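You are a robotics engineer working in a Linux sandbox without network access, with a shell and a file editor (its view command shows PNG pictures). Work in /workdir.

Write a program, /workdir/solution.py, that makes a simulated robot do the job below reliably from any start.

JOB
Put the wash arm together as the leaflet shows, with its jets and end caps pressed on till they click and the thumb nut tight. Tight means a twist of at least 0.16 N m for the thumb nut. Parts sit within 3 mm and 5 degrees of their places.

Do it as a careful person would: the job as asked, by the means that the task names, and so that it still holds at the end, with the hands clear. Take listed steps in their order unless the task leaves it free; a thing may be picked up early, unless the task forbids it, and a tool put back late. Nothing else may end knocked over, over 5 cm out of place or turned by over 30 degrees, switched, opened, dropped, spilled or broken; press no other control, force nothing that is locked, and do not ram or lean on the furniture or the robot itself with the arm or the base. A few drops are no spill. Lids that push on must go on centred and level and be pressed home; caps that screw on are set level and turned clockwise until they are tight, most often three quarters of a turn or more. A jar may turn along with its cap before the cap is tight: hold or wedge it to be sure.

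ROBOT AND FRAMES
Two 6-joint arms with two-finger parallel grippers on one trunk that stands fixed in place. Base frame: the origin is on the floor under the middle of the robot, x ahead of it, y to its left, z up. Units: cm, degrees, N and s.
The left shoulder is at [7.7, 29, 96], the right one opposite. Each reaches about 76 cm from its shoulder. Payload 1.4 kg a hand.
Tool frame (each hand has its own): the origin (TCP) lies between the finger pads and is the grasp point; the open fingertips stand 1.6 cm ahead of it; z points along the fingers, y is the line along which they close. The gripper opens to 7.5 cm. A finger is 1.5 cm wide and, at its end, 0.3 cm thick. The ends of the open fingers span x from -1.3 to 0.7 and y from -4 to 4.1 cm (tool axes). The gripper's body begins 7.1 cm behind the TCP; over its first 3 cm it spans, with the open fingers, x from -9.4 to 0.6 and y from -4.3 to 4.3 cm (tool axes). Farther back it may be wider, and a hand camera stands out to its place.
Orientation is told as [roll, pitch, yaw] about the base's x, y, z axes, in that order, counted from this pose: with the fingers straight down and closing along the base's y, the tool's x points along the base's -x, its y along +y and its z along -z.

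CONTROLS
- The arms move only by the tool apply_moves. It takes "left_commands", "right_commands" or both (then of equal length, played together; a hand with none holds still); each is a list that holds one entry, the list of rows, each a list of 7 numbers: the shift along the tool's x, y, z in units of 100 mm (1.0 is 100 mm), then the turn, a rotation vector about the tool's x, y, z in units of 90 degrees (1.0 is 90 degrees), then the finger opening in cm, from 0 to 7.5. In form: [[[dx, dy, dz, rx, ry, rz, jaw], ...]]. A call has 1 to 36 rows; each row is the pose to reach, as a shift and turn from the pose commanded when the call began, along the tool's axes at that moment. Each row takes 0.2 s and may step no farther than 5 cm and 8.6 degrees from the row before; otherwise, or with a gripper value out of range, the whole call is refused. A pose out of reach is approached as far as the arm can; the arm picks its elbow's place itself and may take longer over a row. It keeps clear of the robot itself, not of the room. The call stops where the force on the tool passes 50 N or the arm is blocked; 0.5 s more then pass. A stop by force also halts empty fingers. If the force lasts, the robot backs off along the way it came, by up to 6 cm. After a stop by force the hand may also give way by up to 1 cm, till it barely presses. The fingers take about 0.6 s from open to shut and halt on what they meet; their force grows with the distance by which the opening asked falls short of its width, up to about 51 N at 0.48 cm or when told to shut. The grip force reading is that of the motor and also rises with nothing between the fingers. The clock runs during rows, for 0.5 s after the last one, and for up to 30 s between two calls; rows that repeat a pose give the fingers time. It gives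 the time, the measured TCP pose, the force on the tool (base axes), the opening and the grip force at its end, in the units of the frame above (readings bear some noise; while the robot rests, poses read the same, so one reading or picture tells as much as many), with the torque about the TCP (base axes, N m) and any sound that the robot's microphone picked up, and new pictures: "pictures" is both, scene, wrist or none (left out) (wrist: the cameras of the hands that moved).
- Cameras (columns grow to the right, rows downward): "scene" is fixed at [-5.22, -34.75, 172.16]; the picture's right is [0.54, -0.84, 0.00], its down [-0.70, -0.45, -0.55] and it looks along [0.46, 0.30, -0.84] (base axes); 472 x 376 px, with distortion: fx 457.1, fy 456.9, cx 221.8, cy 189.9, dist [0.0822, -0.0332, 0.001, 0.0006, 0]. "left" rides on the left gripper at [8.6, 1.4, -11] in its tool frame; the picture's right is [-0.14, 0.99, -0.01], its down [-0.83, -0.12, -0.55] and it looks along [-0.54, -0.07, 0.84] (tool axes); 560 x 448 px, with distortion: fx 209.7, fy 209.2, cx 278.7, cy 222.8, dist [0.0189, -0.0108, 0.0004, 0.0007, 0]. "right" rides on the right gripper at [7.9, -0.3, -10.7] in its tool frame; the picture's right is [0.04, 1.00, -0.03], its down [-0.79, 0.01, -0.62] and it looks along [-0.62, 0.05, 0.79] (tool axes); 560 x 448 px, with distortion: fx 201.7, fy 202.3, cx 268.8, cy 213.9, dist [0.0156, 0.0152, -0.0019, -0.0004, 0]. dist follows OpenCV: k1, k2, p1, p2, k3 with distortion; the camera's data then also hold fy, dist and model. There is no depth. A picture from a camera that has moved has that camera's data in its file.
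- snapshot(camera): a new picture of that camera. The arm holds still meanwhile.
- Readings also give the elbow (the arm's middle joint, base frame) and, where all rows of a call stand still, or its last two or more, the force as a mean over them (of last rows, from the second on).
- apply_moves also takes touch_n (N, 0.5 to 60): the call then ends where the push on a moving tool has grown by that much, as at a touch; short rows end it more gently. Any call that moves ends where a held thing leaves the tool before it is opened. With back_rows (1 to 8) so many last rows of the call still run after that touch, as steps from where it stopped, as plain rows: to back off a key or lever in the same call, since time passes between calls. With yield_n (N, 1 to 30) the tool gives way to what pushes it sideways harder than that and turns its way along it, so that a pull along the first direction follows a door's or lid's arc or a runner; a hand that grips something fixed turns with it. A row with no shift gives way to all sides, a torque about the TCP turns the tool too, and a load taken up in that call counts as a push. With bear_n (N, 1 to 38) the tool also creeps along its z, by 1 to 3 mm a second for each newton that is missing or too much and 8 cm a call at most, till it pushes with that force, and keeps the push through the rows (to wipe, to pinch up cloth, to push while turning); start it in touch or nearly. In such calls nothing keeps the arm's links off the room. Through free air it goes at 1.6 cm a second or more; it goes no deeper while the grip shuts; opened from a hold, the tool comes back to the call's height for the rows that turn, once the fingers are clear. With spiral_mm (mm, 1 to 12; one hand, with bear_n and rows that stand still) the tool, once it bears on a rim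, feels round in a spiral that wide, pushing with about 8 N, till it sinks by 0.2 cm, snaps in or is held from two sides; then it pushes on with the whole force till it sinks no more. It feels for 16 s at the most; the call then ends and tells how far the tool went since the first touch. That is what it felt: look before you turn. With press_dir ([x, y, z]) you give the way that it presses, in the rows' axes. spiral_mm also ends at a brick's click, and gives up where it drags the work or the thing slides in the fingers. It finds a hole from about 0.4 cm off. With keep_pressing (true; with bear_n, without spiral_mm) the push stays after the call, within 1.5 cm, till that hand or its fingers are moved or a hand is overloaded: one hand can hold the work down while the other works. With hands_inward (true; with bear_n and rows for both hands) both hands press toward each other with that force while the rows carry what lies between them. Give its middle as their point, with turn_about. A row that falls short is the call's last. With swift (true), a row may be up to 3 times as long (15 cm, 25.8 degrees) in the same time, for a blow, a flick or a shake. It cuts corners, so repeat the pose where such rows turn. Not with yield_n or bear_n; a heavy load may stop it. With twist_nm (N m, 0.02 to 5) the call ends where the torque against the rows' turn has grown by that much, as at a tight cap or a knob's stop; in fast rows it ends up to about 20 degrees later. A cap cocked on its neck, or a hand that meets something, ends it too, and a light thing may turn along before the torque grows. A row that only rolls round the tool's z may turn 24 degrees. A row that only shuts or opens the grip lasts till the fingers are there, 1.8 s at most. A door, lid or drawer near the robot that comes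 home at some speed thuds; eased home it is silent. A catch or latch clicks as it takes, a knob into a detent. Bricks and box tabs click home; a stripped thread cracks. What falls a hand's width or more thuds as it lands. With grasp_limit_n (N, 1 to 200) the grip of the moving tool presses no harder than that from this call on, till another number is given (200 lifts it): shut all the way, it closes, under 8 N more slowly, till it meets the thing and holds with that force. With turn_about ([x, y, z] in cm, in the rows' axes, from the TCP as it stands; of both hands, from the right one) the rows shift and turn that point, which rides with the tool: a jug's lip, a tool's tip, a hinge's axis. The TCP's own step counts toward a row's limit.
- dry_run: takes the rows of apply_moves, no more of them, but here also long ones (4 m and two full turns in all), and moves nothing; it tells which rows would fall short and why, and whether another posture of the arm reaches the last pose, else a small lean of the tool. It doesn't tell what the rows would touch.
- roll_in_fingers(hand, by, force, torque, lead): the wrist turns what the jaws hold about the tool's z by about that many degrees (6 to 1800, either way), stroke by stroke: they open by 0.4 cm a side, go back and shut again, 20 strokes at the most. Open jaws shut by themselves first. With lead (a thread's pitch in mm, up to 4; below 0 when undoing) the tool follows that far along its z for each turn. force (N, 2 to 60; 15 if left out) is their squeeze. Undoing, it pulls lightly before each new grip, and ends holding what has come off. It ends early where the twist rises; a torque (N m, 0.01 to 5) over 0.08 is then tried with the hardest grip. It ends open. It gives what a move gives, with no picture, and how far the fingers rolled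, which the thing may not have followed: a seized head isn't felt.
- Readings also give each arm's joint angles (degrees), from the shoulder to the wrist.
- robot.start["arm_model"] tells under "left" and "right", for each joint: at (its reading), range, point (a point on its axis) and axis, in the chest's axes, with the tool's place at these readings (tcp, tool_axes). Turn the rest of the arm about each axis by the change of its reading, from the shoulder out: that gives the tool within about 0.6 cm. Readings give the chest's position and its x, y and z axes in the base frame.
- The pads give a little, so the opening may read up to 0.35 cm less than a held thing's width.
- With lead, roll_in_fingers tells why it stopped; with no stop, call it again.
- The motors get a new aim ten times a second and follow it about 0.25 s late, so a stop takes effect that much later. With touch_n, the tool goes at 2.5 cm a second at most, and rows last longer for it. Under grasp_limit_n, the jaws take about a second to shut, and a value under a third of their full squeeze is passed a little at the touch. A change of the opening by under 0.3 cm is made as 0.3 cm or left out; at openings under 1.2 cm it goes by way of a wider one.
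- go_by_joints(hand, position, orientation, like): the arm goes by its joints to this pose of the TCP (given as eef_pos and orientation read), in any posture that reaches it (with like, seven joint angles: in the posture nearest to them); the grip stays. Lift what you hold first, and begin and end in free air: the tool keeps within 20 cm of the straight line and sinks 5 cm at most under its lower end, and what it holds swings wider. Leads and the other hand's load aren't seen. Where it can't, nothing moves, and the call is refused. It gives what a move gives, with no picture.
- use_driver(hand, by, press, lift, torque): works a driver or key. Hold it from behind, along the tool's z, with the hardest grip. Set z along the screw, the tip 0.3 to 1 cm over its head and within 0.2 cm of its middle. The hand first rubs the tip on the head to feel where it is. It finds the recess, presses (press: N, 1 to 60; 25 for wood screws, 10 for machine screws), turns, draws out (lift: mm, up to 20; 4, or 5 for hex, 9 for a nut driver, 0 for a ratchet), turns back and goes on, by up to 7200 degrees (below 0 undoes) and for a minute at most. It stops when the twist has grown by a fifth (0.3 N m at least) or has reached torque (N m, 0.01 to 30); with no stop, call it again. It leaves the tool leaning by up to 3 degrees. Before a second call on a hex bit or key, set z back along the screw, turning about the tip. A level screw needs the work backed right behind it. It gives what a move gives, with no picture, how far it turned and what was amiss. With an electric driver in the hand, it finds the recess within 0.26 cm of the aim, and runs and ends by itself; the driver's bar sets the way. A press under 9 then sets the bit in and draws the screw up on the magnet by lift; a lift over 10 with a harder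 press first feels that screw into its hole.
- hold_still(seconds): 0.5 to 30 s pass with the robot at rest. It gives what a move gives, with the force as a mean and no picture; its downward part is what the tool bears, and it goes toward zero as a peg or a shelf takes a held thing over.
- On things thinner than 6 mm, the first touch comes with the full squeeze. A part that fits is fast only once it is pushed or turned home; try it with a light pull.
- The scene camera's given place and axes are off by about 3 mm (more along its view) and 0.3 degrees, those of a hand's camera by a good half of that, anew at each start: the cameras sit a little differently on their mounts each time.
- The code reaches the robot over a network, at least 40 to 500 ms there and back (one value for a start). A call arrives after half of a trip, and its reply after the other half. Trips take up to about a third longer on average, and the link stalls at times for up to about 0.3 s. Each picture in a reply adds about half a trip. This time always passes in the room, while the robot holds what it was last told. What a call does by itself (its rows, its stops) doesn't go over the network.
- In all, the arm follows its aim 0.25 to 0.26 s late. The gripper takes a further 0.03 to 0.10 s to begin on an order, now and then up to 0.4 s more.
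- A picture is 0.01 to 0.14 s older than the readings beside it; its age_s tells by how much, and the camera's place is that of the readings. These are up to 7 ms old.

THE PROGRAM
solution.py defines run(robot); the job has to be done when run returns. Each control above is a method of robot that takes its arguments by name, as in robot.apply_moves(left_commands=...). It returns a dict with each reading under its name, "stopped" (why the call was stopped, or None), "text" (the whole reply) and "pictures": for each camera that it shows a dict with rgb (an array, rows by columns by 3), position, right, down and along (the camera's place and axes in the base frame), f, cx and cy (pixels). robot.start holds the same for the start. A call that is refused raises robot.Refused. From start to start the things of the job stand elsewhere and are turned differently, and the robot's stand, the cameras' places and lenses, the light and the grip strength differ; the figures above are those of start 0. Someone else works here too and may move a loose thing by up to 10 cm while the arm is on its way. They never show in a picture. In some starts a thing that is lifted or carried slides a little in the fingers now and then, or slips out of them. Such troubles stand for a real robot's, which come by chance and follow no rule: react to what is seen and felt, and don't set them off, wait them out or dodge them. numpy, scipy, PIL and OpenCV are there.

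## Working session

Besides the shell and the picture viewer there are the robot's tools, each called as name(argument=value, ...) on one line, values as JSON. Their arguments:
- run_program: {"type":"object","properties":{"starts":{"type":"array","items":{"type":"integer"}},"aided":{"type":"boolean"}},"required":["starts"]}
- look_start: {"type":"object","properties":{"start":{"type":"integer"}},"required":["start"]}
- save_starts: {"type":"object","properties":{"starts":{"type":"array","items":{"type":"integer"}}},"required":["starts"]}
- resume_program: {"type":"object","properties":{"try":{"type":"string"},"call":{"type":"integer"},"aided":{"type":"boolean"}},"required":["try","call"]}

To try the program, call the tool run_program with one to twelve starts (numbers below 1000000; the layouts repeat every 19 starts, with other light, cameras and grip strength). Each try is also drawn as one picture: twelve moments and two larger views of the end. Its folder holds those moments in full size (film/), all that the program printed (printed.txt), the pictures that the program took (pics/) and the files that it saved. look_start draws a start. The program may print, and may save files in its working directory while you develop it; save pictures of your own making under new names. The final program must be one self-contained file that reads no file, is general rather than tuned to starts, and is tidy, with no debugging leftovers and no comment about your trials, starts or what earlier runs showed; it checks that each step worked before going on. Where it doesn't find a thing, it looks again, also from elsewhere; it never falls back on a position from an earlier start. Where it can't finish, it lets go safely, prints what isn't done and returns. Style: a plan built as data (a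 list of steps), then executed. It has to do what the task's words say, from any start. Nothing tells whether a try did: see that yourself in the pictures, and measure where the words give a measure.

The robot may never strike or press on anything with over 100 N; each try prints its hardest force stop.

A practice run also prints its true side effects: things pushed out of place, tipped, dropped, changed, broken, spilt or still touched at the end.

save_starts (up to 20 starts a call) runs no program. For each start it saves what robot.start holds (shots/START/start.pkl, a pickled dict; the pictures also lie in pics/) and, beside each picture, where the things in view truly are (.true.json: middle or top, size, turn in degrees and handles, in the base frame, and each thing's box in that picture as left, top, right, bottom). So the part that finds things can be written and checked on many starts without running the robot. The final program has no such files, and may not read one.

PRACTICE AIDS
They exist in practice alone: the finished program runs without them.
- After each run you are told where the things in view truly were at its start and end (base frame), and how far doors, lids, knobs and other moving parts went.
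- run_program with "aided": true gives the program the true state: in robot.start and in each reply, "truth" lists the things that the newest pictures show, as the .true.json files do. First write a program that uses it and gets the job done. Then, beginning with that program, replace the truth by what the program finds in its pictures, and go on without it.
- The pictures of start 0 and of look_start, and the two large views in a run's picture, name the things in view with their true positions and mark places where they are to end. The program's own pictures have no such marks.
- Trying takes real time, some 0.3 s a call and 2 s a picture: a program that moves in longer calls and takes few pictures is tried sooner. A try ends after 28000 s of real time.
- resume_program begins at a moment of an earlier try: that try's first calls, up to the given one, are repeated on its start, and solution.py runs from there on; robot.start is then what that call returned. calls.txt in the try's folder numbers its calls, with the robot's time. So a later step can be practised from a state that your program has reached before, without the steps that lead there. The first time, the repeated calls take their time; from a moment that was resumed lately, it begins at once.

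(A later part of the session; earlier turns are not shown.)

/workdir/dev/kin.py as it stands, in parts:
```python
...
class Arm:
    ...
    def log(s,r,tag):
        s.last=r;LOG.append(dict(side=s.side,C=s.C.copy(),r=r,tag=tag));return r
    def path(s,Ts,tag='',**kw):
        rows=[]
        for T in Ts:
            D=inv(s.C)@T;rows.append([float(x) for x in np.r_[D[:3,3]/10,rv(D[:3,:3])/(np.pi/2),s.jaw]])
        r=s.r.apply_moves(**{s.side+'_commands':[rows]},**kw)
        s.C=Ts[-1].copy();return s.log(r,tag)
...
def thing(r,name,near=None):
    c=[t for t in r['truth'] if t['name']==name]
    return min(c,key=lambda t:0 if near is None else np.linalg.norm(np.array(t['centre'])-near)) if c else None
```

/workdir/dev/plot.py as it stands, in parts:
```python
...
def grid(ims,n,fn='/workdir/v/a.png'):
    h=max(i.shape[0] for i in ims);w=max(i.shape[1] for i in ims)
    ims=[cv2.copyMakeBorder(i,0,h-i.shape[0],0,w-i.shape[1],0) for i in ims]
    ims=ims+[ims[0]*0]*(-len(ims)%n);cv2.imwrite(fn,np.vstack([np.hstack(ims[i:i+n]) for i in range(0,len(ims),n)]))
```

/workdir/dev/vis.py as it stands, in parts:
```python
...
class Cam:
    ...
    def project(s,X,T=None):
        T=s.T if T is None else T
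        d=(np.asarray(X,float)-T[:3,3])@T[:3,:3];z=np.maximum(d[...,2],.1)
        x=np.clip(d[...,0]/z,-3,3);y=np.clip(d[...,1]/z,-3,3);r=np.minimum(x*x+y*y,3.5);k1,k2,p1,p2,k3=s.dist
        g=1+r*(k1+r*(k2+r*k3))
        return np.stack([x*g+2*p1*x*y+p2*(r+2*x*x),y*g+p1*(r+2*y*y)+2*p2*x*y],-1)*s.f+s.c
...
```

run_program(starts=[1000,1001,1002,1003,1004,1005,1009,1010,1011,1012,1013,1015], aided=true)

```text
start 1000: the program ran to its end; ended at 69 s after 37 calls; force stops 0; side effects: none; picture: runs/010_start1000/film.png
truly, at the start (base frame, cm): wash arm middle [46.9, 10.6, 79.1], turned 71.0 degrees; bearing sleeve middle [47.4, -12.4, 76.0], turned 127.0 degrees; rinse arm middle [42.2, 45.6, 75.9], turned 112.0 degrees; thrust ring middle [61.0, -16.9, 75.5], turned -87.0 degrees; wash jet middle [60.0, -23.4, 75.8], turned -87.0 degrees; wash jet middle [44.6, -23.1, 75.8], turned 128.0 degrees; wash jet middle [49.7, -18.1, 75.8], turned -18.0 degrees; wash jet middle [53.2, -16.0, 75.8], turned 24.0 degrees; wash jet middle [53.9, -21.1, 75.8], turned -31.0 degrees; wash jet middle [41.6, -22.0, 75.8], turned -52.0 degrees; wide jet middle [55.7, -25.1, 75.8], turned 57.0 degrees; wide jet middle [41.2, -13.6, 75.8], turned -121.0 degrees; end cap middle [36.1, 35.9, 75.7], turned 83.0 degrees; end cap middle [42.8, 36.8, 75.7], turned 25.0 degrees; thumb nut middle [54.3, 42.1, 75.8], turned 12.0 degrees; rinse arm tray middle [44.8, 40.7, 75.1], turned -68.0 degrees
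truly, at the end (base frame, cm): wash arm middle [46.9, 10.6, 79.1], turned 71.0 degrees; bearing sleeve middle [47.4, -12.4, 76.0], turned 127.0 degrees; rinse arm middle [42.2, 45.6, 75.9], turned 112.0 degrees; thrust ring middle [61.0, -16.9, 75.5], turned -87.0 degrees; wash jet middle [60.0, -23.4, 75.8], turned -87.0 degrees; wash jet middle [44.6, -23.1, 75.8], turned 128.0 degrees; wash jet middle [49.7, -18.1, 75.8], turned -18.0 degrees; wash jet middle [53.2, -16.0, 75.8], turned 24.0 degrees; wash jet middle [53.9, -21.1, 75.8], turned -31.0 degrees; wash jet middle [41.6, -22.0, 75.8], turned -52.0 degrees; wide jet middle [55.7, -25.1, 75.8], turned 57.0 degrees; wide jet middle [41.2, -13.6, 75.8], turned -121.0 degrees; end cap middle [36.1, 35.9, 75.7], turned 83.0 degrees; end cap middle [42.8, 36.8, 75.7], turned 25.0 degrees; thumb nut middle [54.3, 42.1, 75.8], turned 12.0 degrees; rinse arm tray middle [44.8, 40.7, 75.1], turned -68.0 degrees
right [ 58.531 -17.488  92.   ] None right hand out of reach, approached as far as the arm can: row 4 (row 4: the arm can't take that pose from this posture; short by 0.8 cm and 0.0 degrees)

start 1001: the program ran to its end; ended at 74 s after 40 calls; force stops 0; side effects: none; picture: runs/010_start1001/film.png
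truly, at the start (base frame, cm): wash arm middle [54.1, 6.2, 78.7], turned -116.0 degrees; bearing sleeve middle [46.1, 38.6, 75.9], turned 74.0 degrees; rinse arm middle [56.6, 40.6, 75.8], turned 74.0 degrees; thrust ring middle [51.9, -19.5, 75.4], turned 102.0 degrees; wash jet middle [36.0, -16.2, 75.7], turned 150.0 degrees; wash jet middle [35.5, -30.3, 75.7], turned 40.0 degrees; wash jet middle [39.2, -23.5, 75.7], turned -10.0 degrees; wash jet middle [33.9, -21.4, 75.7], turned 66.0 degrees; wash jet middle [46.5, -27.1, 75.7], turned 169.0 degrees; wash jet middle [52.4, -29.4, 75.7], turned -81.0 degrees; wide jet middle [46.6, -18.3, 75.7], turned 51.0 degrees; wide jet middle [46.9, -23.1, 75.7], turned -147.0 degrees; end cap middle [39.6, -18.5, 75.6], turned -136.0 degrees; end cap middle [52.0, 34.2, 75.6], turned -134.0 degrees; thumb nut middle [58.7, 31.8, 75.7], turned -97.0 degrees; jet tray middle [44.2, -21.9, 75.1], turned -88.0 degrees
truly, at the end (base frame, cm): wash arm middle [54.1, 6.2, 78.7], turned -116.0 degrees; bearing sleeve middle [46.1, 38.6, 75.9], turned 74.0 degrees; rinse arm middle [56.6, 40.6, 75.8], turned 74.0 degrees; thrust ring middle [51.9, -19.5, 75.4], turned 102.0 degrees; wash jet middle [36.0, -16.2, 75.7], turned 150.0 degrees; wash jet middle [35.5, -30.3, 75.7], turned 40.0 degrees; wash jet middle [39.2, -23.5, 75.7], turned -10.0 degrees; wash jet middle [33.9, -21.4, 75.7], turned 66.0 degrees; wash jet middle [46.5, -27.1, 75.7], turned 169.0 degrees; wash jet middle [52.4, -29.4, 75.7], turned -81.0 degrees; wide jet middle [46.6, -18.3, 75.7], turned 51.0 degrees; wide jet middle [46.9, -23.1, 75.7], turned -147.0 degrees; end cap middle [39.6, -18.5, 75.6], turned -136.0 degrees; end cap middle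 [52.0, 34.2, 75.6], turned -134.0 degrees; thumb nut middle [58.7, 31.8, 75.7], turned -97.0 degrees; jet tray middle [44.2, -21.9, 75.1], turned -88.0 degrees

start 1002: the program ran to its end; ended at 66 s after 40 calls; force stops 0; side effects: none; picture: runs/010_start1002/film.png
truly, at the start (base frame, cm): wash arm middle [50.5, -0.6, 77.6], turned -77.0 degrees; bearing sleeve middle [51.0, 26.9, 74.7], turned 68.0 degrees; rinse arm middle [48.0, 35.3, 74.6], turned 118.0 degrees; thrust ring middle [58.9, -29.3, 74.3], turned -21.0 degrees; wash jet middle [42.4, -29.6, 74.6], turned 10.0 degrees; wash jet middle [40.0, -35.0, 74.6], turned -50.0 degrees; wash jet middle [41.4, -22.2, 74.6], turned 14.0 degrees; wash jet middle [53.6, -26.4, 74.6], turned 6.0 degrees; wash jet middle [52.0, -29.5, 74.6], turned -105.0 degrees; wash jet middle [56.3, -35.7, 74.6], turned 110.0 degrees; wide jet middle [46.7, -30.3, 74.6], turned 105.0 degrees; wide jet middle [50.5, -33.5, 74.6], turned 142.0 degrees; end cap middle [46.5, -24.6, 74.5], turned -47.0 degrees; end cap middle [43.0, 25.9, 74.5], turned -112.0 degrees; thumb nut middle [56.7, 34.0, 74.5], turned -127.0 degrees; rinse arm tray middle [49.0, 32.6, 73.9], turned -70.0 degrees
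truly, at the end (base frame, cm): wash arm middle [50.5, -0.6, 77.6], turned -77.0 degrees; bearing sleeve middle [51.0, 26.9, 74.7], turned 68.0 degrees; rinse arm middle [48.0, 35.3, 74.6], turned 118.0 degrees; thrust ring middle [58.9, -29.3, 74.3], turned -21.0 degrees; wash jet middle [42.4, -29.6, 74.6], turned 10.0 degrees; wash jet middle [40.0, -35.0, 74.6], turned -50.0 degrees; wash jet middle [41.4, -22.2, 74.6], turned 14.0 degrees; wash jet middle [53.6, -26.4, 74.6], turned 6.0 degrees; wash jet middle [52.0, -29.5, 74.6], turned -105.0 degrees; wash jet middle [56.3, -35.7, 74.6], turned 110.0 degrees; wide jet middle [46.7, -30.3, 74.6], turned 105.0 degrees; wide jet middle [50.5, -33.5, 74.6], turned 142.0 degrees; end cap middle [46.5, -24.6, 74.5], turned -47.0 degrees; end cap middle [43.0, 25.9, 74.5], turned -112.0 degrees; thumb nut middle [56.7, 34.0, 74.5], turned -127.0 degrees; rinse arm tray middle [49.0, 32.6, 73.9], turned -70.0 degrees

start 1003: the program ran to its end; ended at 66 s after 37 calls; force stops 0; side effects: none; picture: runs/010_start1003/film.png
truly, at the start (base frame, cm): wash arm middle [48.5, 0.5, 78.0], turned 48.0 degrees; bearing sleeve middle [41.0, 30.9, 74.9], turned -30.0 degrees; rinse arm middle [48.7, 37.9, 74.8], turned 77.0 degrees; thrust ring middle [51.6, 18.4, 74.1], turned -147.0 degrees; wash jet middle [44.5, -25.3, 74.8], turned -14.0 degrees; wash jet middle [45.2, -33.8, 74.8], turned -108.0 degrees; wash jet middle [46.4, -31.0, 74.8], turned 62.0 degrees; wash jet middle [55.3, -23.2, 74.8], turned 75.0 degrees; wash jet middle [55.8, -26.5, 74.8], turned -27.0 degrees; wash jet middle [64.1, -30.2, 74.8], turned -104.0 degrees; wide jet middle [49.5, -28.7, 74.8], turned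 119.0 degrees; wide jet middle [59.6, -31.3, 74.8], turned 171.0 degrees; end cap middle [51.4, -21.0, 74.7], turned -175.0 degrees; end cap middle [63.5, -24.6, 74.7], turned -170.0 degrees; thumb nut middle [58.6, 29.9, 74.7], turned 174.0 degrees; rinse arm tray middle [48.2, 35.6, 74.1], turned -89.0 degrees
truly, at the end (base frame, cm): wash arm middle [48.5, 0.5, 78.0], turned 48.0 degrees; bearing sleeve middle [41.0, 30.9, 74.9], turned -30.0 degrees; rinse arm middle [48.7, 37.9, 74.8], turned 77.0 degrees; thrust ring middle [51.6, 18.4, 74.1], turned -147.0 degrees; wash jet middle [44.5, -25.3, 74.8], turned -14.0 degrees; wash jet middle [45.2, -33.8, 74.8], turned -108.0 degrees; wash jet middle [46.4, -31.0, 74.8], turned 62.0 degrees; wash jet middle [55.3, -23.2, 74.8], turned 75.0 degrees; wash jet middle [55.8, -26.5, 74.8], turned -27.0 degrees; wash jet middle [64.1, -30.2, 74.8], turned -104.0 degrees; wide jet middle [49.5, -28.7, 74.8], turned 119.0 degrees; wide jet middle [59.6, -31.3, 74.8], turned 171.0 degrees; end cap middle [51.4, -21.0, 74.7], turned -175.0 degrees; end cap middle [63.5, -24.6, 74.7], turned -170.0 degrees; thumb nut middle [58.6, 29.9, 74.7], turned 174.0 degrees; rinse arm tray middle [48.2, 35.6, 74.1], turned -89.0 degrees

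start 1004: the program ran to its end; ended at 69 s after 40 calls; force stops 0; side effects: none; picture: runs/010_start1004/film.png
truly, at the start (base frame, cm): wash arm middle [45.3, 16.8, 78.3], turned -85.0 degrees; bearing sleeve middle [28.2, 43.2, 75.2], turned 71.0 degrees; rinse arm middle [35.1, 52.6, 75.1], turned 119.0 degrees; thrust ring middle [60.6, -9.9, 74.7], turned 128.0 degrees; wash jet middle [56.8, -16.4, 75.1], turned -134.0 degrees; wash jet middle [45.3, -22.2, 75.1], turned 59.0 degrees; wash jet middle [45.6, -13.8, 75.1], turned -149.0 degrees; wash jet middle [54.7, -5.7, 75.1], turned -21.0 degrees; wash jet middle [44.5, -8.0, 75.1], turned -171.0 degrees; wash jet middle [60.9, -16.0, 75.1], turned 125.0 degrees; wide jet middle [48.9, -12.5, 75.1], turned -4.0 degrees; wide jet middle [57.1, -10.6, 75.1], turned -22.0 degrees; end cap middle [50.1, -8.2, 74.9], turned 84.0 degrees; end cap middle [36.7, 43.2, 74.9], turned 19.0 degrees; thumb nut middle [46.7, 48.1, 75.0], turned 169.0 degrees; rinse arm tray middle [37.7, 48.2, 74.4], turned -78.0 degrees
truly, at the end (base frame, cm): wash arm middle [45.3, 16.8, 78.3], turned -85.0 degrees; bearing sleeve middle [28.2, 43.2, 75.2], turned 71.0 degrees; rinse arm middle [35.1, 52.6, 75.1], turned 119.0 degrees; thrust ring middle [60.6, -9.9, 74.7], turned 128.0 degrees; wash jet middle [56.8, -16.4, 75.1], turned -134.0 degrees; wash jet middle [45.3, -22.2, 75.1], turned 59.0 degrees; wash jet middle [45.6, -13.8, 75.1], turned -149.0 degrees; wash jet middle [54.7, -5.7, 75.1], turned -21.0 degrees; wash jet middle [44.5, -8.0, 75.1], turned -171.0 degrees; wash jet middle [60.9, -16.0, 75.1], turned 125.0 degrees; wide jet middle [48.9, -12.5, 75.1], turned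 -4.0 degrees; wide jet middle [57.1, -10.6, 75.1], turned -22.0 degrees; end cap middle [50.1, -8.2, 74.9], turned 84.0 degrees; end cap middle [36.7, 43.2, 74.9], turned 19.0 degrees; thumb nut middle [46.7, 48.1, 75.0], turned 169.0 degrees; rinse arm tray middle [37.7, 48.2, 74.4], turned -78.0 degrees

start 1005: the program ran to its end; ended at 56 s after 37 calls; force stops 0; side effects: none; picture: runs/010_start1005/film.png
truly, at the start (base frame, cm): wash arm middle [41.2, 15.6, 78.7], turned -100.0 degrees; bearing sleeve middle [33.7, -11.3, 76.0], turned 133.0 degrees; rinse arm middle [45.1, 47.7, 75.9], turned 63.0 degrees; thrust ring middle [40.7, -19.1, 75.6], turned -137.0 degrees; wash jet middle [37.6, -16.1, 75.8], turned -47.0 degrees; wash jet middle [28.5, -9.8, 75.8], turned -43.0 degrees; wash jet middle [30.2, -14.0, 75.8], turned -65.0 degrees; wash jet middle [36.8, -20.2, 75.8], turned 114.0 degrees; wash jet middle [26.0, -13.8, 75.8], turned -122.0 degrees; wash jet middle [42.7, -23.7, 75.8], turned -145.0 degrees; wide jet middle [25.1, -21.0, 75.8], turned 143.0 degrees; wide jet middle [37.6, -9.8, 75.8], turned 96.0 degrees; end cap middle [32.4, 45.8, 75.7], turned 137.0 degrees; end cap middle [42.5, 41.4, 75.7], turned 66.0 degrees; thumb nut middle [50.0, 40.2, 75.8], turned 66.0 degrees; jet tray middle [34.4, -16.9, 75.2], turned -103.0 degrees
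truly, at the end (base frame, cm): wash arm middle [41.2, 15.6, 78.7], turned -100.0 degrees; bearing sleeve middle [33.7, -11.3, 76.0], turned 133.0 degrees; rinse arm middle [45.1, 47.7, 75.9], turned 63.0 degrees; thrust ring middle [40.7, -19.1, 75.6], turned -137.0 degrees; wash jet middle [37.6, -16.1, 75.8], turned -47.0 degrees; wash jet middle [28.5, -9.8, 75.8], turned -43.0 degrees; wash jet middle [30.2, -14.0, 75.8], turned -65.0 degrees; wash jet middle [36.8, -20.2, 75.8], turned 114.0 degrees; wash jet middle [26.0, -13.8, 75.8], turned -122.0 degrees; wash jet middle [42.7, -23.7, 75.8], turned -145.0 degrees; wide jet middle [25.1, -21.0, 75.8], turned 143.0 degrees; wide jet middle [37.6, -9.8, 75.8], turned 96.0 degrees; end cap middle [32.4, 45.8, 75.7], turned 137.0 degrees; end cap middle [42.5, 41.4, 75.7], turned 66.0 degrees; thumb nut middle [50.0, 40.2, 75.8], turned 66.0 degrees; rinse arm tray middle [43.6, 46.0, 75.2], turned -102.0 degrees

start 1009: the program ran to its end; ended at 67 s after 40 calls; force stops 0; side effects: none; picture: runs/010_start1009/film.png
truly, at the start (base frame, cm): wash arm middle [50.8, 5.1, 79.2], turned 124.0 degrees; bearing sleeve middle [59.9, 34.8, 76.2], turned 95.0 degrees; rinse arm middle [59.3, 42.9, 76.1], turned 100.0 degrees; thrust ring middle [54.0, -25.9, 75.7], turned 128.0 degrees; wash jet middle [39.1, -18.1, 76.1], turned 53.0 degrees; wash jet middle [49.6, -27.2, 76.1], turned -10.0 degrees; wash jet middle [44.2, -20.1, 76.1], turned -132.0 degrees; wash jet middle [50.9, -17.0, 76.1], turned -40.0 degrees; wash jet middle [50.2, -21.3, 76.1], turned 17.0 degrees; wash jet middle [53.6, -32.1, 76.1], turned 76.0 degrees; wide jet middle [36.5, -21.1, 76.1], turned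 -154.0 degrees; wide jet middle [37.4, -24.6, 76.1], turned -97.0 degrees; end cap middle [42.7, -15.7, 75.9], turned -27.0 degrees; end cap middle [50.4, 36.8, 75.9], turned 47.0 degrees; thumb nut middle [69.6, 36.0, 76.0], turned 68.0 degrees; jet tray middle [46.5, -22.6, 75.4], turned -100.0 degrees
truly, at the end (base frame, cm): wash arm middle [50.8, 5.1, 79.2], turned 124.0 degrees; bearing sleeve middle [59.9, 34.8, 76.2], turned 95.0 degrees; rinse arm middle [59.3, 42.9, 76.1], turned 100.0 degrees; thrust ring middle [54.0, -25.9, 75.7], turned 128.0 degrees; wash jet middle [39.1, -18.1, 76.1], turned 53.0 degrees; wash jet middle [49.6, -27.2, 76.1], turned -10.0 degrees; wash jet middle [44.2, -20.1, 76.1], turned -132.0 degrees; wash jet middle [50.9, -17.0, 76.1], turned -40.0 degrees; wash jet middle [50.2, -21.3, 76.1], turned 17.0 degrees; wash jet middle [53.6, -32.1, 76.1], turned 76.0 degrees; wide jet middle [36.5, -21.1, 76.1], turned -154.0 degrees; wide jet middle [37.4, -24.6, 76.1], turned -97.0 degrees; end cap middle [47.0, -15.9, 75.9], turned -34.0 degrees; end cap middle [50.4, 36.8, 75.9], turned 47.0 degrees; thumb nut middle [69.6, 36.0, 76.0], turned 68.0 degrees; jet tray middle [46.5, -22.6, 75.4], turned -100.0 degrees
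left [59.761 35.072 92.   ] None left hand out of reach, approached as far as the arm can: row 4 (row 4: the arm can't take that pose from this posture; short by 0.7 cm and 0.0 degrees)

start 1010: the program ran to its end; ended at 70 s after 40 calls; force stops 0; side effects: none; picture: runs/010_start1010/film.png
truly, at the start (base frame, cm): wash arm middle [47.0, 23.6, 77.6], turned -90.0 degrees; bearing sleeve middle [30.9, 46.3, 74.9], turned -137.0 degrees; rinse arm middle [35.3, 56.4, 74.8], turned 104.0 degrees; thrust ring middle [46.9, -0.3, 74.5], turned 170.0 degrees; wash jet middle [41.8, -1.1, 74.8], turned -156.0 degrees; wash jet middle [42.5, -16.0, 74.8], turned -40.0 degrees; wash jet middle [47.4, -10.4, 74.8], turned -151.0 degrees; wash jet middle [52.0, -1.5, 74.8], turned -131.0 degrees; wash jet middle [51.6, -7.9, 74.8], turned -21.0 degrees; wash jet middle [55.7, -11.6, 74.8], turned -3.0 degrees; wide jet middle [44.1, -7.4, 74.8], turned 54.0 degrees; wide jet middle [60.9, -12.9, 74.8], turned 20.0 degrees; end cap middle [42.0, 49.9, 74.7], turned -90.0 degrees; end cap middle [60.5, -7.3, 74.7], turned 97.0 degrees; thumb nut middle [46.2, 54.5, 74.7], turned -33.0 degrees; jet tray middle [51.2, -7.5, 74.2], turned -83.0 degrees
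truly, at the end (base frame, cm): wash arm middle [47.0, 23.6, 77.6], turned -90.0 degrees; bearing sleeve middle [30.9, 46.3, 74.9], turned -137.0 degrees; rinse arm middle [35.3, 56.4, 74.8], turned 104.0 degrees; thrust ring middle [46.9, -0.3, 74.5], turned 170.0 degrees; wash jet middle [41.8, -1.1, 74.8], turned -156.0 degrees; wash jet middle [42.5, -16.0, 74.8], turned -40.0 degrees; wash jet middle [47.4, -10.4, 74.8], turned -151.0 degrees; wash jet middle [52.0, -1.5, 74.8], turned -131.0 degrees; wash jet middle [51.6, -7.9, 74.8], turned -21.0 degrees; wash jet middle [55.7, -11.6, 74.8], turned -3.0 degrees; wide jet middle [44.1, -7.4, 74.8], turned 54.0 degrees; wide jet middle [60.9, -12.9, 74.8], turned 20.0 degrees; end cap middle [42.0, 49.9, 74.7], turned -90.0 degrees; end cap middle [60.5, -7.3, 74.7], turned 97.0 degrees; thumb nut middle [46.2, 54.5, 74.7], turned -33.0 degrees; rinse arm tray middle [39.3, 53.2, 74.2], turned -61.0 degrees
right [ 46.569 -40.87   92.   ] stopped in row 7 (right hand): the arm was blocked (forearm on something outside); the commanded pose is now the measured one the right forearm leant on something, up to 14 N | stops so far: 1 | stopped in row 7 (right hand): the arm was blocked (forearm on something outside); the commanded pose is now the measured one

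start 1011: the program ran to its end; ended at 83 s after 40 calls; force stops 0; side effects: none; picture: runs/010_start1011/film.png
truly, at the start (base frame, cm): wash arm middle [48.5, 20.9, 77.7], turned -99.0 degrees; bearing sleeve middle [44.4, -5.2, 74.7], turned 133.0 degrees; rinse arm middle [46.8, 54.9, 74.6], turned -80.0 degrees; thrust ring middle [46.7, 45.2, 74.2], turned 151.0 degrees; wash jet middle [38.9, -8.0, 74.5], turned 158.0 degrees; wash jet middle [36.3, -18.6, 74.5], turned -89.0 degrees; wash jet middle [42.7, -14.4, 74.5], turned -135.0 degrees; wash jet middle [49.6, -9.2, 74.5], turned -12.0 degrees; wash jet middle [46.5, -12.6, 74.5], turned -12.0 degrees; wash jet middle [48.5, -16.9, 74.5], turned -120.0 degrees; wide jet middle [37.8, -13.0, 74.5], turned 3.0 degrees; wide jet middle [52.8, -17.3, 74.5], turned 169.0 degrees; end cap middle [39.1, 44.4, 74.4], turned 32.0 degrees; end cap middle [55.8, -13.2, 74.4], turned -11.0 degrees; thumb nut middle [56.0, 51.4, 74.4], turned 27.0 degrees; jet tray middle [45.9, -12.7, 73.8], turned -102.0 degrees
truly, at the end (base frame, cm): wash arm middle [48.5, 20.9, 77.7], turned -99.0 degrees; bearing sleeve middle [44.4, -5.2, 74.7], turned 133.0 degrees; rinse arm middle [46.8, 54.9, 74.6], turned -80.0 degrees; wash jet middle [38.9, -8.0, 74.5], turned 158.0 degrees; wash jet middle [36.3, -18.6, 74.5], turned -89.0 degrees; wash jet middle [42.7, -14.4, 74.5], turned -135.0 degrees; wash jet middle [49.6, -9.2, 74.5], turned -12.0 degrees; wash jet middle [46.5, -12.6, 74.5], turned -12.0 degrees; wash jet middle [48.5, -16.9, 74.5], turned -120.0 degrees; wide jet middle [37.8, -13.0, 74.5], turned 3.0 degrees; wide jet middle [52.8, -17.3, 74.5], turned 169.0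 degrees; end cap middle [55.8, -13.2, 74.4], turned -11.0 degrees; thumb nut middle [56.0, 51.4, 74.4], turned 27.0 degrees; rinse arm tray middle [46.6, 52.3, 73.8], turned -77.0 degrees; jet tray middle [45.9, -12.7, 73.8], turned -102.0 degrees
left [55.644 51.248 92.   ] None left hand out of reach, approached as far as the arm can: row 4 (row 4: the arm can't take that pose from this posture; short by 0.9 cm and 0.0 degrees)

start 1012: the program ran to its end; ended at 60 s after 37 calls; force stops 0; side effects: none; picture: runs/010_start1012/film.png
truly, at the start (base frame, cm): wash arm middle [50.3, 18.0, 77.9], turned -63.0 degrees; bearing sleeve middle [50.7, -11.4, 74.8], turned -134.0 degrees; rinse arm middle [42.0, 50.4, 74.7], turned -98.0 degrees; thrust ring middle [62.6, -15.0, 74.3], turned 18.0 degrees; wash jet middle [41.7, -11.7, 74.6], turned 106.0 degrees; wash jet middle [42.3, -25.1, 74.6], turned -122.0 degrees; wash jet middle [43.4, -15.8, 74.6], turned 71.0 degrees; wash jet middle [53.8, -12.8, 74.6], turned 112.0 degrees; wash jet middle [54.9, -18.9, 74.6], turned 115.0 degrees; wash jet middle [60.4, -21.7, 74.6], turned 10.0 degrees; wide jet middle [50.2, -15.9, 74.6], turned 161.0 degrees; wide jet middle [55.6, -23.7, 74.6], turned -23.0 degrees; end cap middle [29.9, 45.1, 74.5], turned 81.0 degrees; end cap middle [42.1, 42.8, 74.5], turned -84.0 degrees; thumb nut middle [48.8, 43.1, 74.5], turned -19.0 degrees; rinse arm tray middle [40.6, 47.1, 73.9], turned -97.0 degrees
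truly, at the end (base frame, cm): wash arm middle [50.3, 18.0, 77.9], turned -63.0 degrees; bearing sleeve middle [50.7, -11.4, 74.8], turned -134.0 degrees; rinse arm middle [42.0, 50.4, 74.7], turned -98.0 degrees; thrust ring middle [62.6, -15.0, 74.3], turned 18.0 degrees; wash jet middle [41.7, -11.7, 74.6], turned 106.0 degrees; wash jet middle [42.3, -25.1, 74.6], turned -122.0 degrees; wash jet middle [43.4, -15.8, 74.6], turned 71.0 degrees; wash jet middle [53.8, -12.8, 74.6], turned 112.0 degrees; wash jet middle [54.9, -18.9, 74.6], turned 115.0 degrees; wash jet middle [60.4, -21.7, 74.6], turned 10.0 degrees; wide jet middle [50.2, -15.9, 74.6], turned 161.0 degrees; wide jet middle [55.6, -23.7, 74.6], turned -23.0 degrees; end cap middle [29.9, 45.1, 74.5], turned 81.0 degrees; end cap middle [42.1, 42.8, 74.5], turned -84.0 degrees; thumb nut middle [48.8, 43.1, 74.5], turned -19.0 degrees; rinse arm tray middle [40.6, 47.1, 73.9], turned -97.0 degrees
right [ 58.198 -16.167  92.   ] None right hand out of reach, approached as far as the arm can: row 4 (row 4: the arm can't take that pose from this posture; short by 0.7 cm and 0.0 degrees)

start 1013: the program ran to its end; ended at 62 s after 40 calls; force stops 0; side effects: none; picture: runs/010_start1013/film.png
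truly, at the start (base frame, cm): wash arm middle [46.3, 27.8, 78.2], turned -57.0 degrees; bearing sleeve middle [26.4, 52.3, 75.5], turned 5.0 degrees; rinse arm middle [34.5, 63.1, 75.4], turned 92.0 degrees; thrust ring middle [53.1, -4.3, 75.1], turned 77.0 degrees; wash jet middle [53.4, -9.3, 75.3], turned 53.0 degrees; wash jet middle [38.7, -13.2, 75.3], turned -151.0 degrees; wash jet middle [37.1, -8.3, 75.3], turned 97.0 degrees; wash jet middle [43.6, -5.1, 75.3], turned -20.0 degrees; wash jet middle [48.1, -3.7, 75.3], turned 124.0 degrees; wash jet middle [57.5, -10.1, 75.3], turned 5.0 degrees; wide jet middle [49.6, -0.7, 75.3], turned -145.0 degrees; wide jet middle [38.8, -3.3, 75.3], turned 59.0 degrees; end cap middle [42.5, 0.3, 75.3], turned -111.0 degrees; end cap middle [33.1, 52.3, 75.3], turned 50.0 degrees; thumb nut middle [43.1, 51.8, 75.3], turned 114.0 degrees; rinse arm tray middle [35.9, 57.1, 74.7], turned -91.0 degrees
truly, at the end (base frame, cm): wash arm middle [46.3, 27.8, 78.2], turned -57.0 degrees; rinse arm middle [34.5, 63.1, 75.4], turned 92.0 degrees; thrust ring middle [53.1, -4.3, 75.1], turned 77.0 degrees; wash jet middle [53.4, -9.3, 75.3], turned 53.0 degrees; wash jet middle [38.7, -13.2, 75.3], turned -151.0 degrees; wash jet middle [37.1, -8.3, 75.3], turned 97.0 degrees; wash jet middle [43.6, -5.1, 75.3], turned -20.0 degrees; wash jet middle [48.1, -3.7, 75.3], turned 124.0 degrees; wash jet middle [57.5, -10.1, 75.3], turned 5.0 degrees; wide jet middle [49.6, -0.7, 75.3], turned -145.0 degrees; wide jet middle [38.8, -3.3, 75.3], turned 59.0 degrees; end cap middle [42.5, 0.3, 75.3], turned -111.0 degrees; end cap middle [33.1, 52.3, 75.3], turned 50.0 degrees; thumb nut middle [43.1, 51.8, 75.3], turned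 114.0 degrees; rinse arm tray middle [35.9, 57.1, 74.7], turned -91.0 degrees; wash arm leaflet middle [69.4, 33.8, 87.4], turned -76.0 degrees
right [ 46.569 -40.87   92.   ] stopped in row 7 (right hand): the arm was blocked (forearm on something outside); the commanded pose is now the measured one the right forearm leant on something, up to 14 N | stops so far: 1 | stopped in row 7 (right hand): the arm was blocked (forearm on something outside); the commanded pose is now the measured one

start 1015: the program ran to its end; ended at 65 s after 37 calls; force stops 0; side effects: none; picture: runs/010_start1015/film.png
truly, at the start (base frame, cm): wash arm middle [56.5, 6.1, 78.0], turned -109.0 degrees; bearing sleeve middle [46.4, 34.5, 74.9], turned 31.0 degrees; rinse arm middle [58.2, 40.7, 74.8], turned 87.0 degrees; thrust ring middle [55.9, 31.0, 74.4], turned 71.0 degrees; wash jet middle [43.8, -17.3, 74.8], turned 109.0 degrees; wash jet middle [36.2, -27.1, 74.8], turned 84.0 degrees; wash jet middle [47.5, -29.0, 74.8], turned 23.0 degrees; wash jet middle [52.5, -22.1, 74.8], turned 17.0 degrees; wash jet middle [49.7, -26.6, 74.8], turned -62.0 degrees; wash jet middle [37.2, -21.4, 74.8], turned 133.0 degrees; wide jet middle [52.8, -34.5, 74.8], turned 44.0 degrees; wide jet middle [46.5, -24.6, 74.8], turned 23.0 degrees; end cap middle [48.3, -18.3, 74.7], turned -159.0 degrees; end cap middle [57.1, -29.3, 74.7], turned -146.0 degrees; thumb nut middle [64.0, 34.0, 74.7], turned -108.0 degrees; jet tray middle [48.2, -25.2, 74.1], turned -111.0 degrees
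truly, at the end (base frame, cm): wash arm middle [56.5, 6.1, 78.0], turned -109.0 degrees; bearing sleeve middle [46.4, 34.5, 74.9], turned 31.0 degrees; rinse arm middle [58.2, 40.7, 74.8], turned 87.0 degrees; thrust ring middle [55.9, 31.0, 74.4], turned 71.0 degrees; wash jet middle [43.8, -17.3, 74.8], turned 109.0 degrees; wash jet middle [36.2, -27.1, 74.8], turned 84.0 degrees; wash jet middle [47.5, -29.0, 74.8], turned 23.0 degrees; wash jet middle [52.5, -22.1, 74.8], turned 17.0 degrees; wash jet middle [49.7, -26.6, 74.8], turned -62.0 degrees; wash jet middle [37.2, -21.4, 74.8], turned 133.0 degrees; wide jet middle [52.8, -34.5, 74.8], turned 44.0 degrees; wide jet middle [46.5, -24.6, 74.8], turned 23.0 degrees; end cap middle [48.3, -18.3, 74.7], turned -159.0 degrees; end cap middle [57.1, -29.3, 74.7], turned -146.0 degrees; thumb nut middle [64.0, 34.0, 74.7], turned -108.0 degrees; jet tray middle [48.2, -25.2, 74.1], turned -111.0 degrees
left [59.872 33.715 92.   ] None left hand out of reach, approached as far as the arm can: row 4 (row 4: the arm can't take that pose from this posture; short by 0.6 cm and 0.0 degrees)
```

```bash
cd /workdir
python3 -c "
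import sys;sys.path.insert(0,'dev')
from plot import *
from kin import *
ims=[]
for k in(1013,1010):
    st,L=pickle.load(open(f'runs/010_start{k}/log.pkl','rb'))
    print(st['left_eef_pos'],st['right_eef_pos'],st['right_elbow'],[(l['r']['right_eef_pos'],l['r']['right_elbow']) for l in L if l['r']['stopped']])
    V=[l for l in L if l['tag']=='survey']
    ims+=[st['pictures']['scene']['rgb'][...,::-1].copy(),V[0]['r']['pictures']['left']['rgb'][::-1,::-1,::-1].copy(),V[5]['r']['pictures']['right']['rgb'][::-1,::-1,::-1].copy()]
grid(ims,3)
for k in list(range(19))+list(range(1000,1008)):
    st=pickle.load(open(f'shots/{k}/start.pkl','rb'));print(k%19,np.round(st['left_eef_pos']),np.round(st['right_eef_pos']),end=';')
"
```

```text
[24.3, 48.6, 97.75] [26.0, -7.97, 97.85] [11.97, -24.51, 121.69] [([40.82, -33.97, 92.82], [14.79, -31.1, 121.51])]
[30.0, 25.78, 101.24] [27.06, -2.32, 97.12] [14.4, -20.91, 120.32] [([44.2, -37.2, 92.37], [17.42, -32.31, 120.61])]
0 [ 30.  13. 101.] [ 25. -48. 103.];1 [26. 46. 97.] [ 31. -12.  97.];2 [27.  4. 97.] [ 32. -23.  97.];3 [32. 23. 97.] [27. -6. 97.];4 [29. 27. 95.] [ 31. -38.  95.];5 [33. 22. 98.] [ 28. -44.  95.];6 [24. 49. 98.] [ 30. -12.  98.];7 [ 27.   6. 101.] [ 31. -14. 101.];8 [32.  9. 96.] [ 35. -18.  96.];9 [25. 47. 98.] [ 30. -14.  98.];10 [ 25.  12. 103.] [ 31. -12.  98.];11 [29. 43. 97.] [ 24. -49.  97.];12 [35. 19. 97.] [ 26. -46. 102.];13 [30. 41. 98.] [ 29. -27.  99.];14 [31. 38. 97.] [ 27. -29. 102.];15 [31. 10. 96.] [ 23. -50. 100.];16 [ 27.  45. 100.] [ 34. -21.  96.];17 [35. 23. 98.] [27. -6. 98.];18 [34. 21. 98.] [27. -6. 98.];12 [30. 15. 97.] [ 26. -46. 100.];13 [30. 40. 98.] [ 32. -31.  99.];14 [31. 38. 97.] [ 26. -29. 101.];15 [29. 42. 98.] [ 34. -28.  99.];16 [27. 46. 96.] [ 29. -16. 101.];17 [30. 15. 98.]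 [26. -8. 98.];18 [ 28.  19. 103.] [27. -6. 98.];0 [30. 14. 98.] [ 34. -20.  98.];
```

View /workdir/v/a.png

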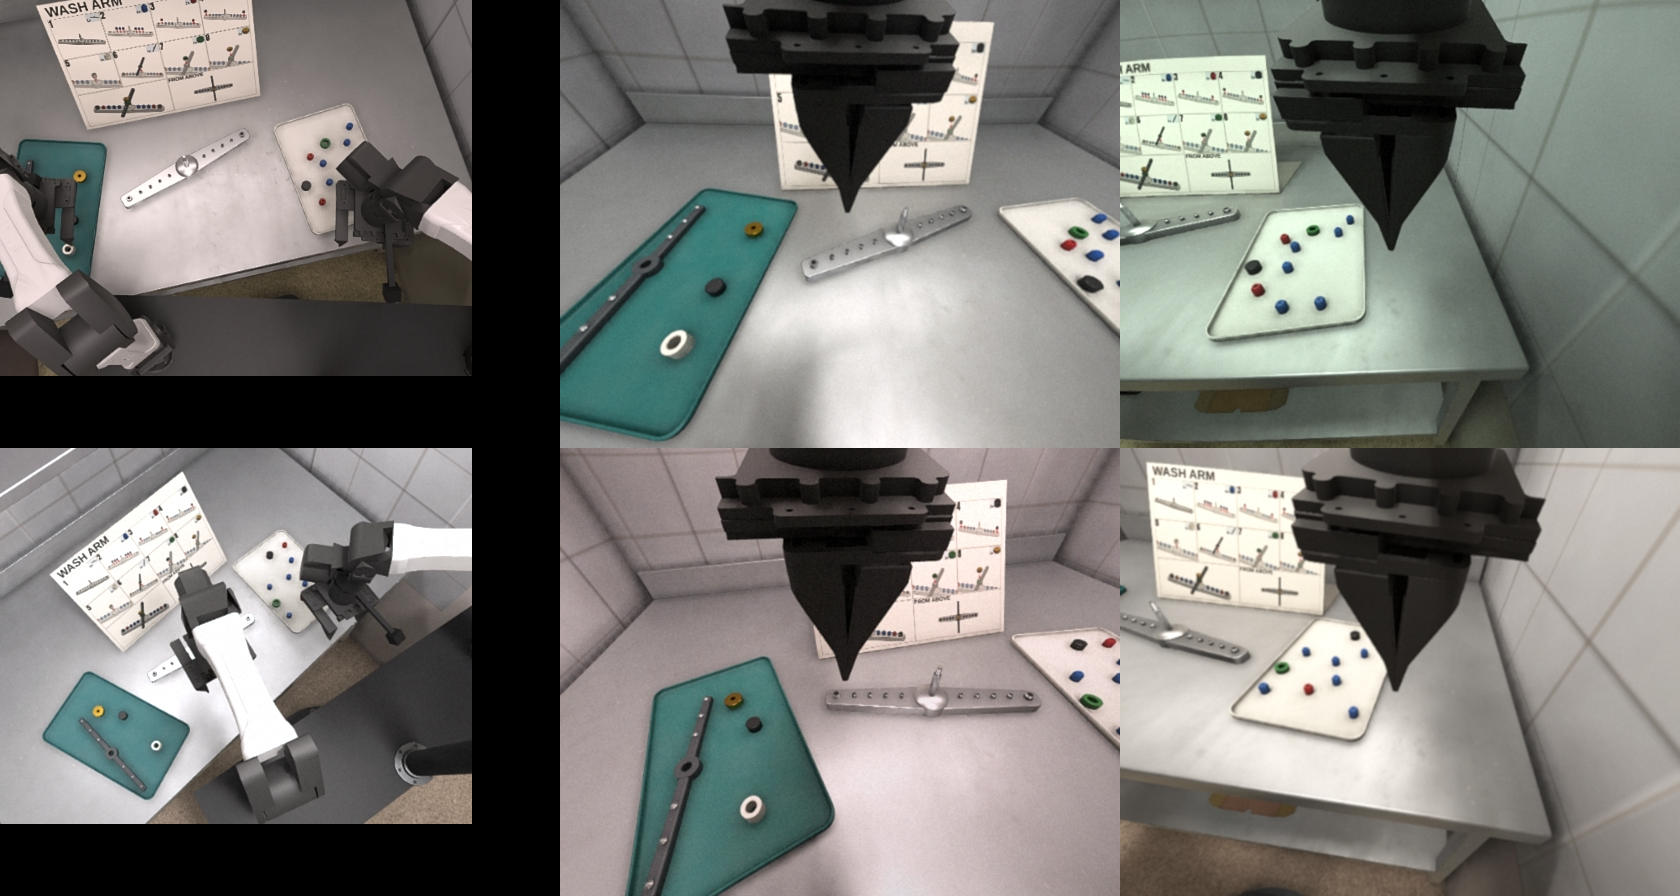

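```bash
cd /workdir
python3 -c "
import sys;sys.path.insert(0,'dev')
from plot import *
from vis import *
ims=[]
for k in(1000,1005,1011,1012,1003,1009):
    st,L=pickle.load(open(f'runs/010_start{k}/log.pkl','rb'))
    for n in('bearing sleeve','thrust ring','thumb nut','wash arm'):
        l=[l for l in L if l['tag']==n][0];c=Cam(l['r']['pictures'][l['side']]);t=thing(l['r'],n) or thing(st,n)
        uv=c.project(np.array(t['centre'])-[0,0,3*(n=='wash arm')]);w=100 if n!='wash arm' else 300
        ims.append(cv2.resize(cv2.getRectSubPix(c.rgb,(w,70),tuple(map(float,uv)))[::-1,::-1,::-1],None,fx=3,fy=3,interpolation=cv2.INTER_CUBIC))
print(t,l['r']['pictures'][l['side']].keys())
cv2.imwrite('v/a.png',np.vstack([np.hstack(ims[i:i+4]) for i in range(0,len(ims),4)]))
ims=[]
for k in(1000,1005,1011,1012):
    st,L=pickle.load(open(f'runs/010_start{k}/log.pkl','rb'))
    l=[l for l in L if l['tag']=='rinse arm'][0];ims.append(cv2.resize(l['r']['pictures']['left']['rgb'][::-1,::-1,::-1][120:,140:420],None,fx=1.7,fy=1.7,interpolation=cv2.INTER_CUBIC))
grid(ims,4,'v/b.png')
"
```

```text
{'name': 'wash arm', 'centre': [50.8, 5.1, 79.2], 'size': [35.9, 5.7, 8.8], 'yaw': 124.0, 'tilt': 0, 'foot_top_z': [74.8, 83.6]} dict_keys(['position', 'right', 'down', 'along', 'f', 'cx', 'cy', 'fy', 'dist', 'model', 'age_s', 'rgb'])
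```

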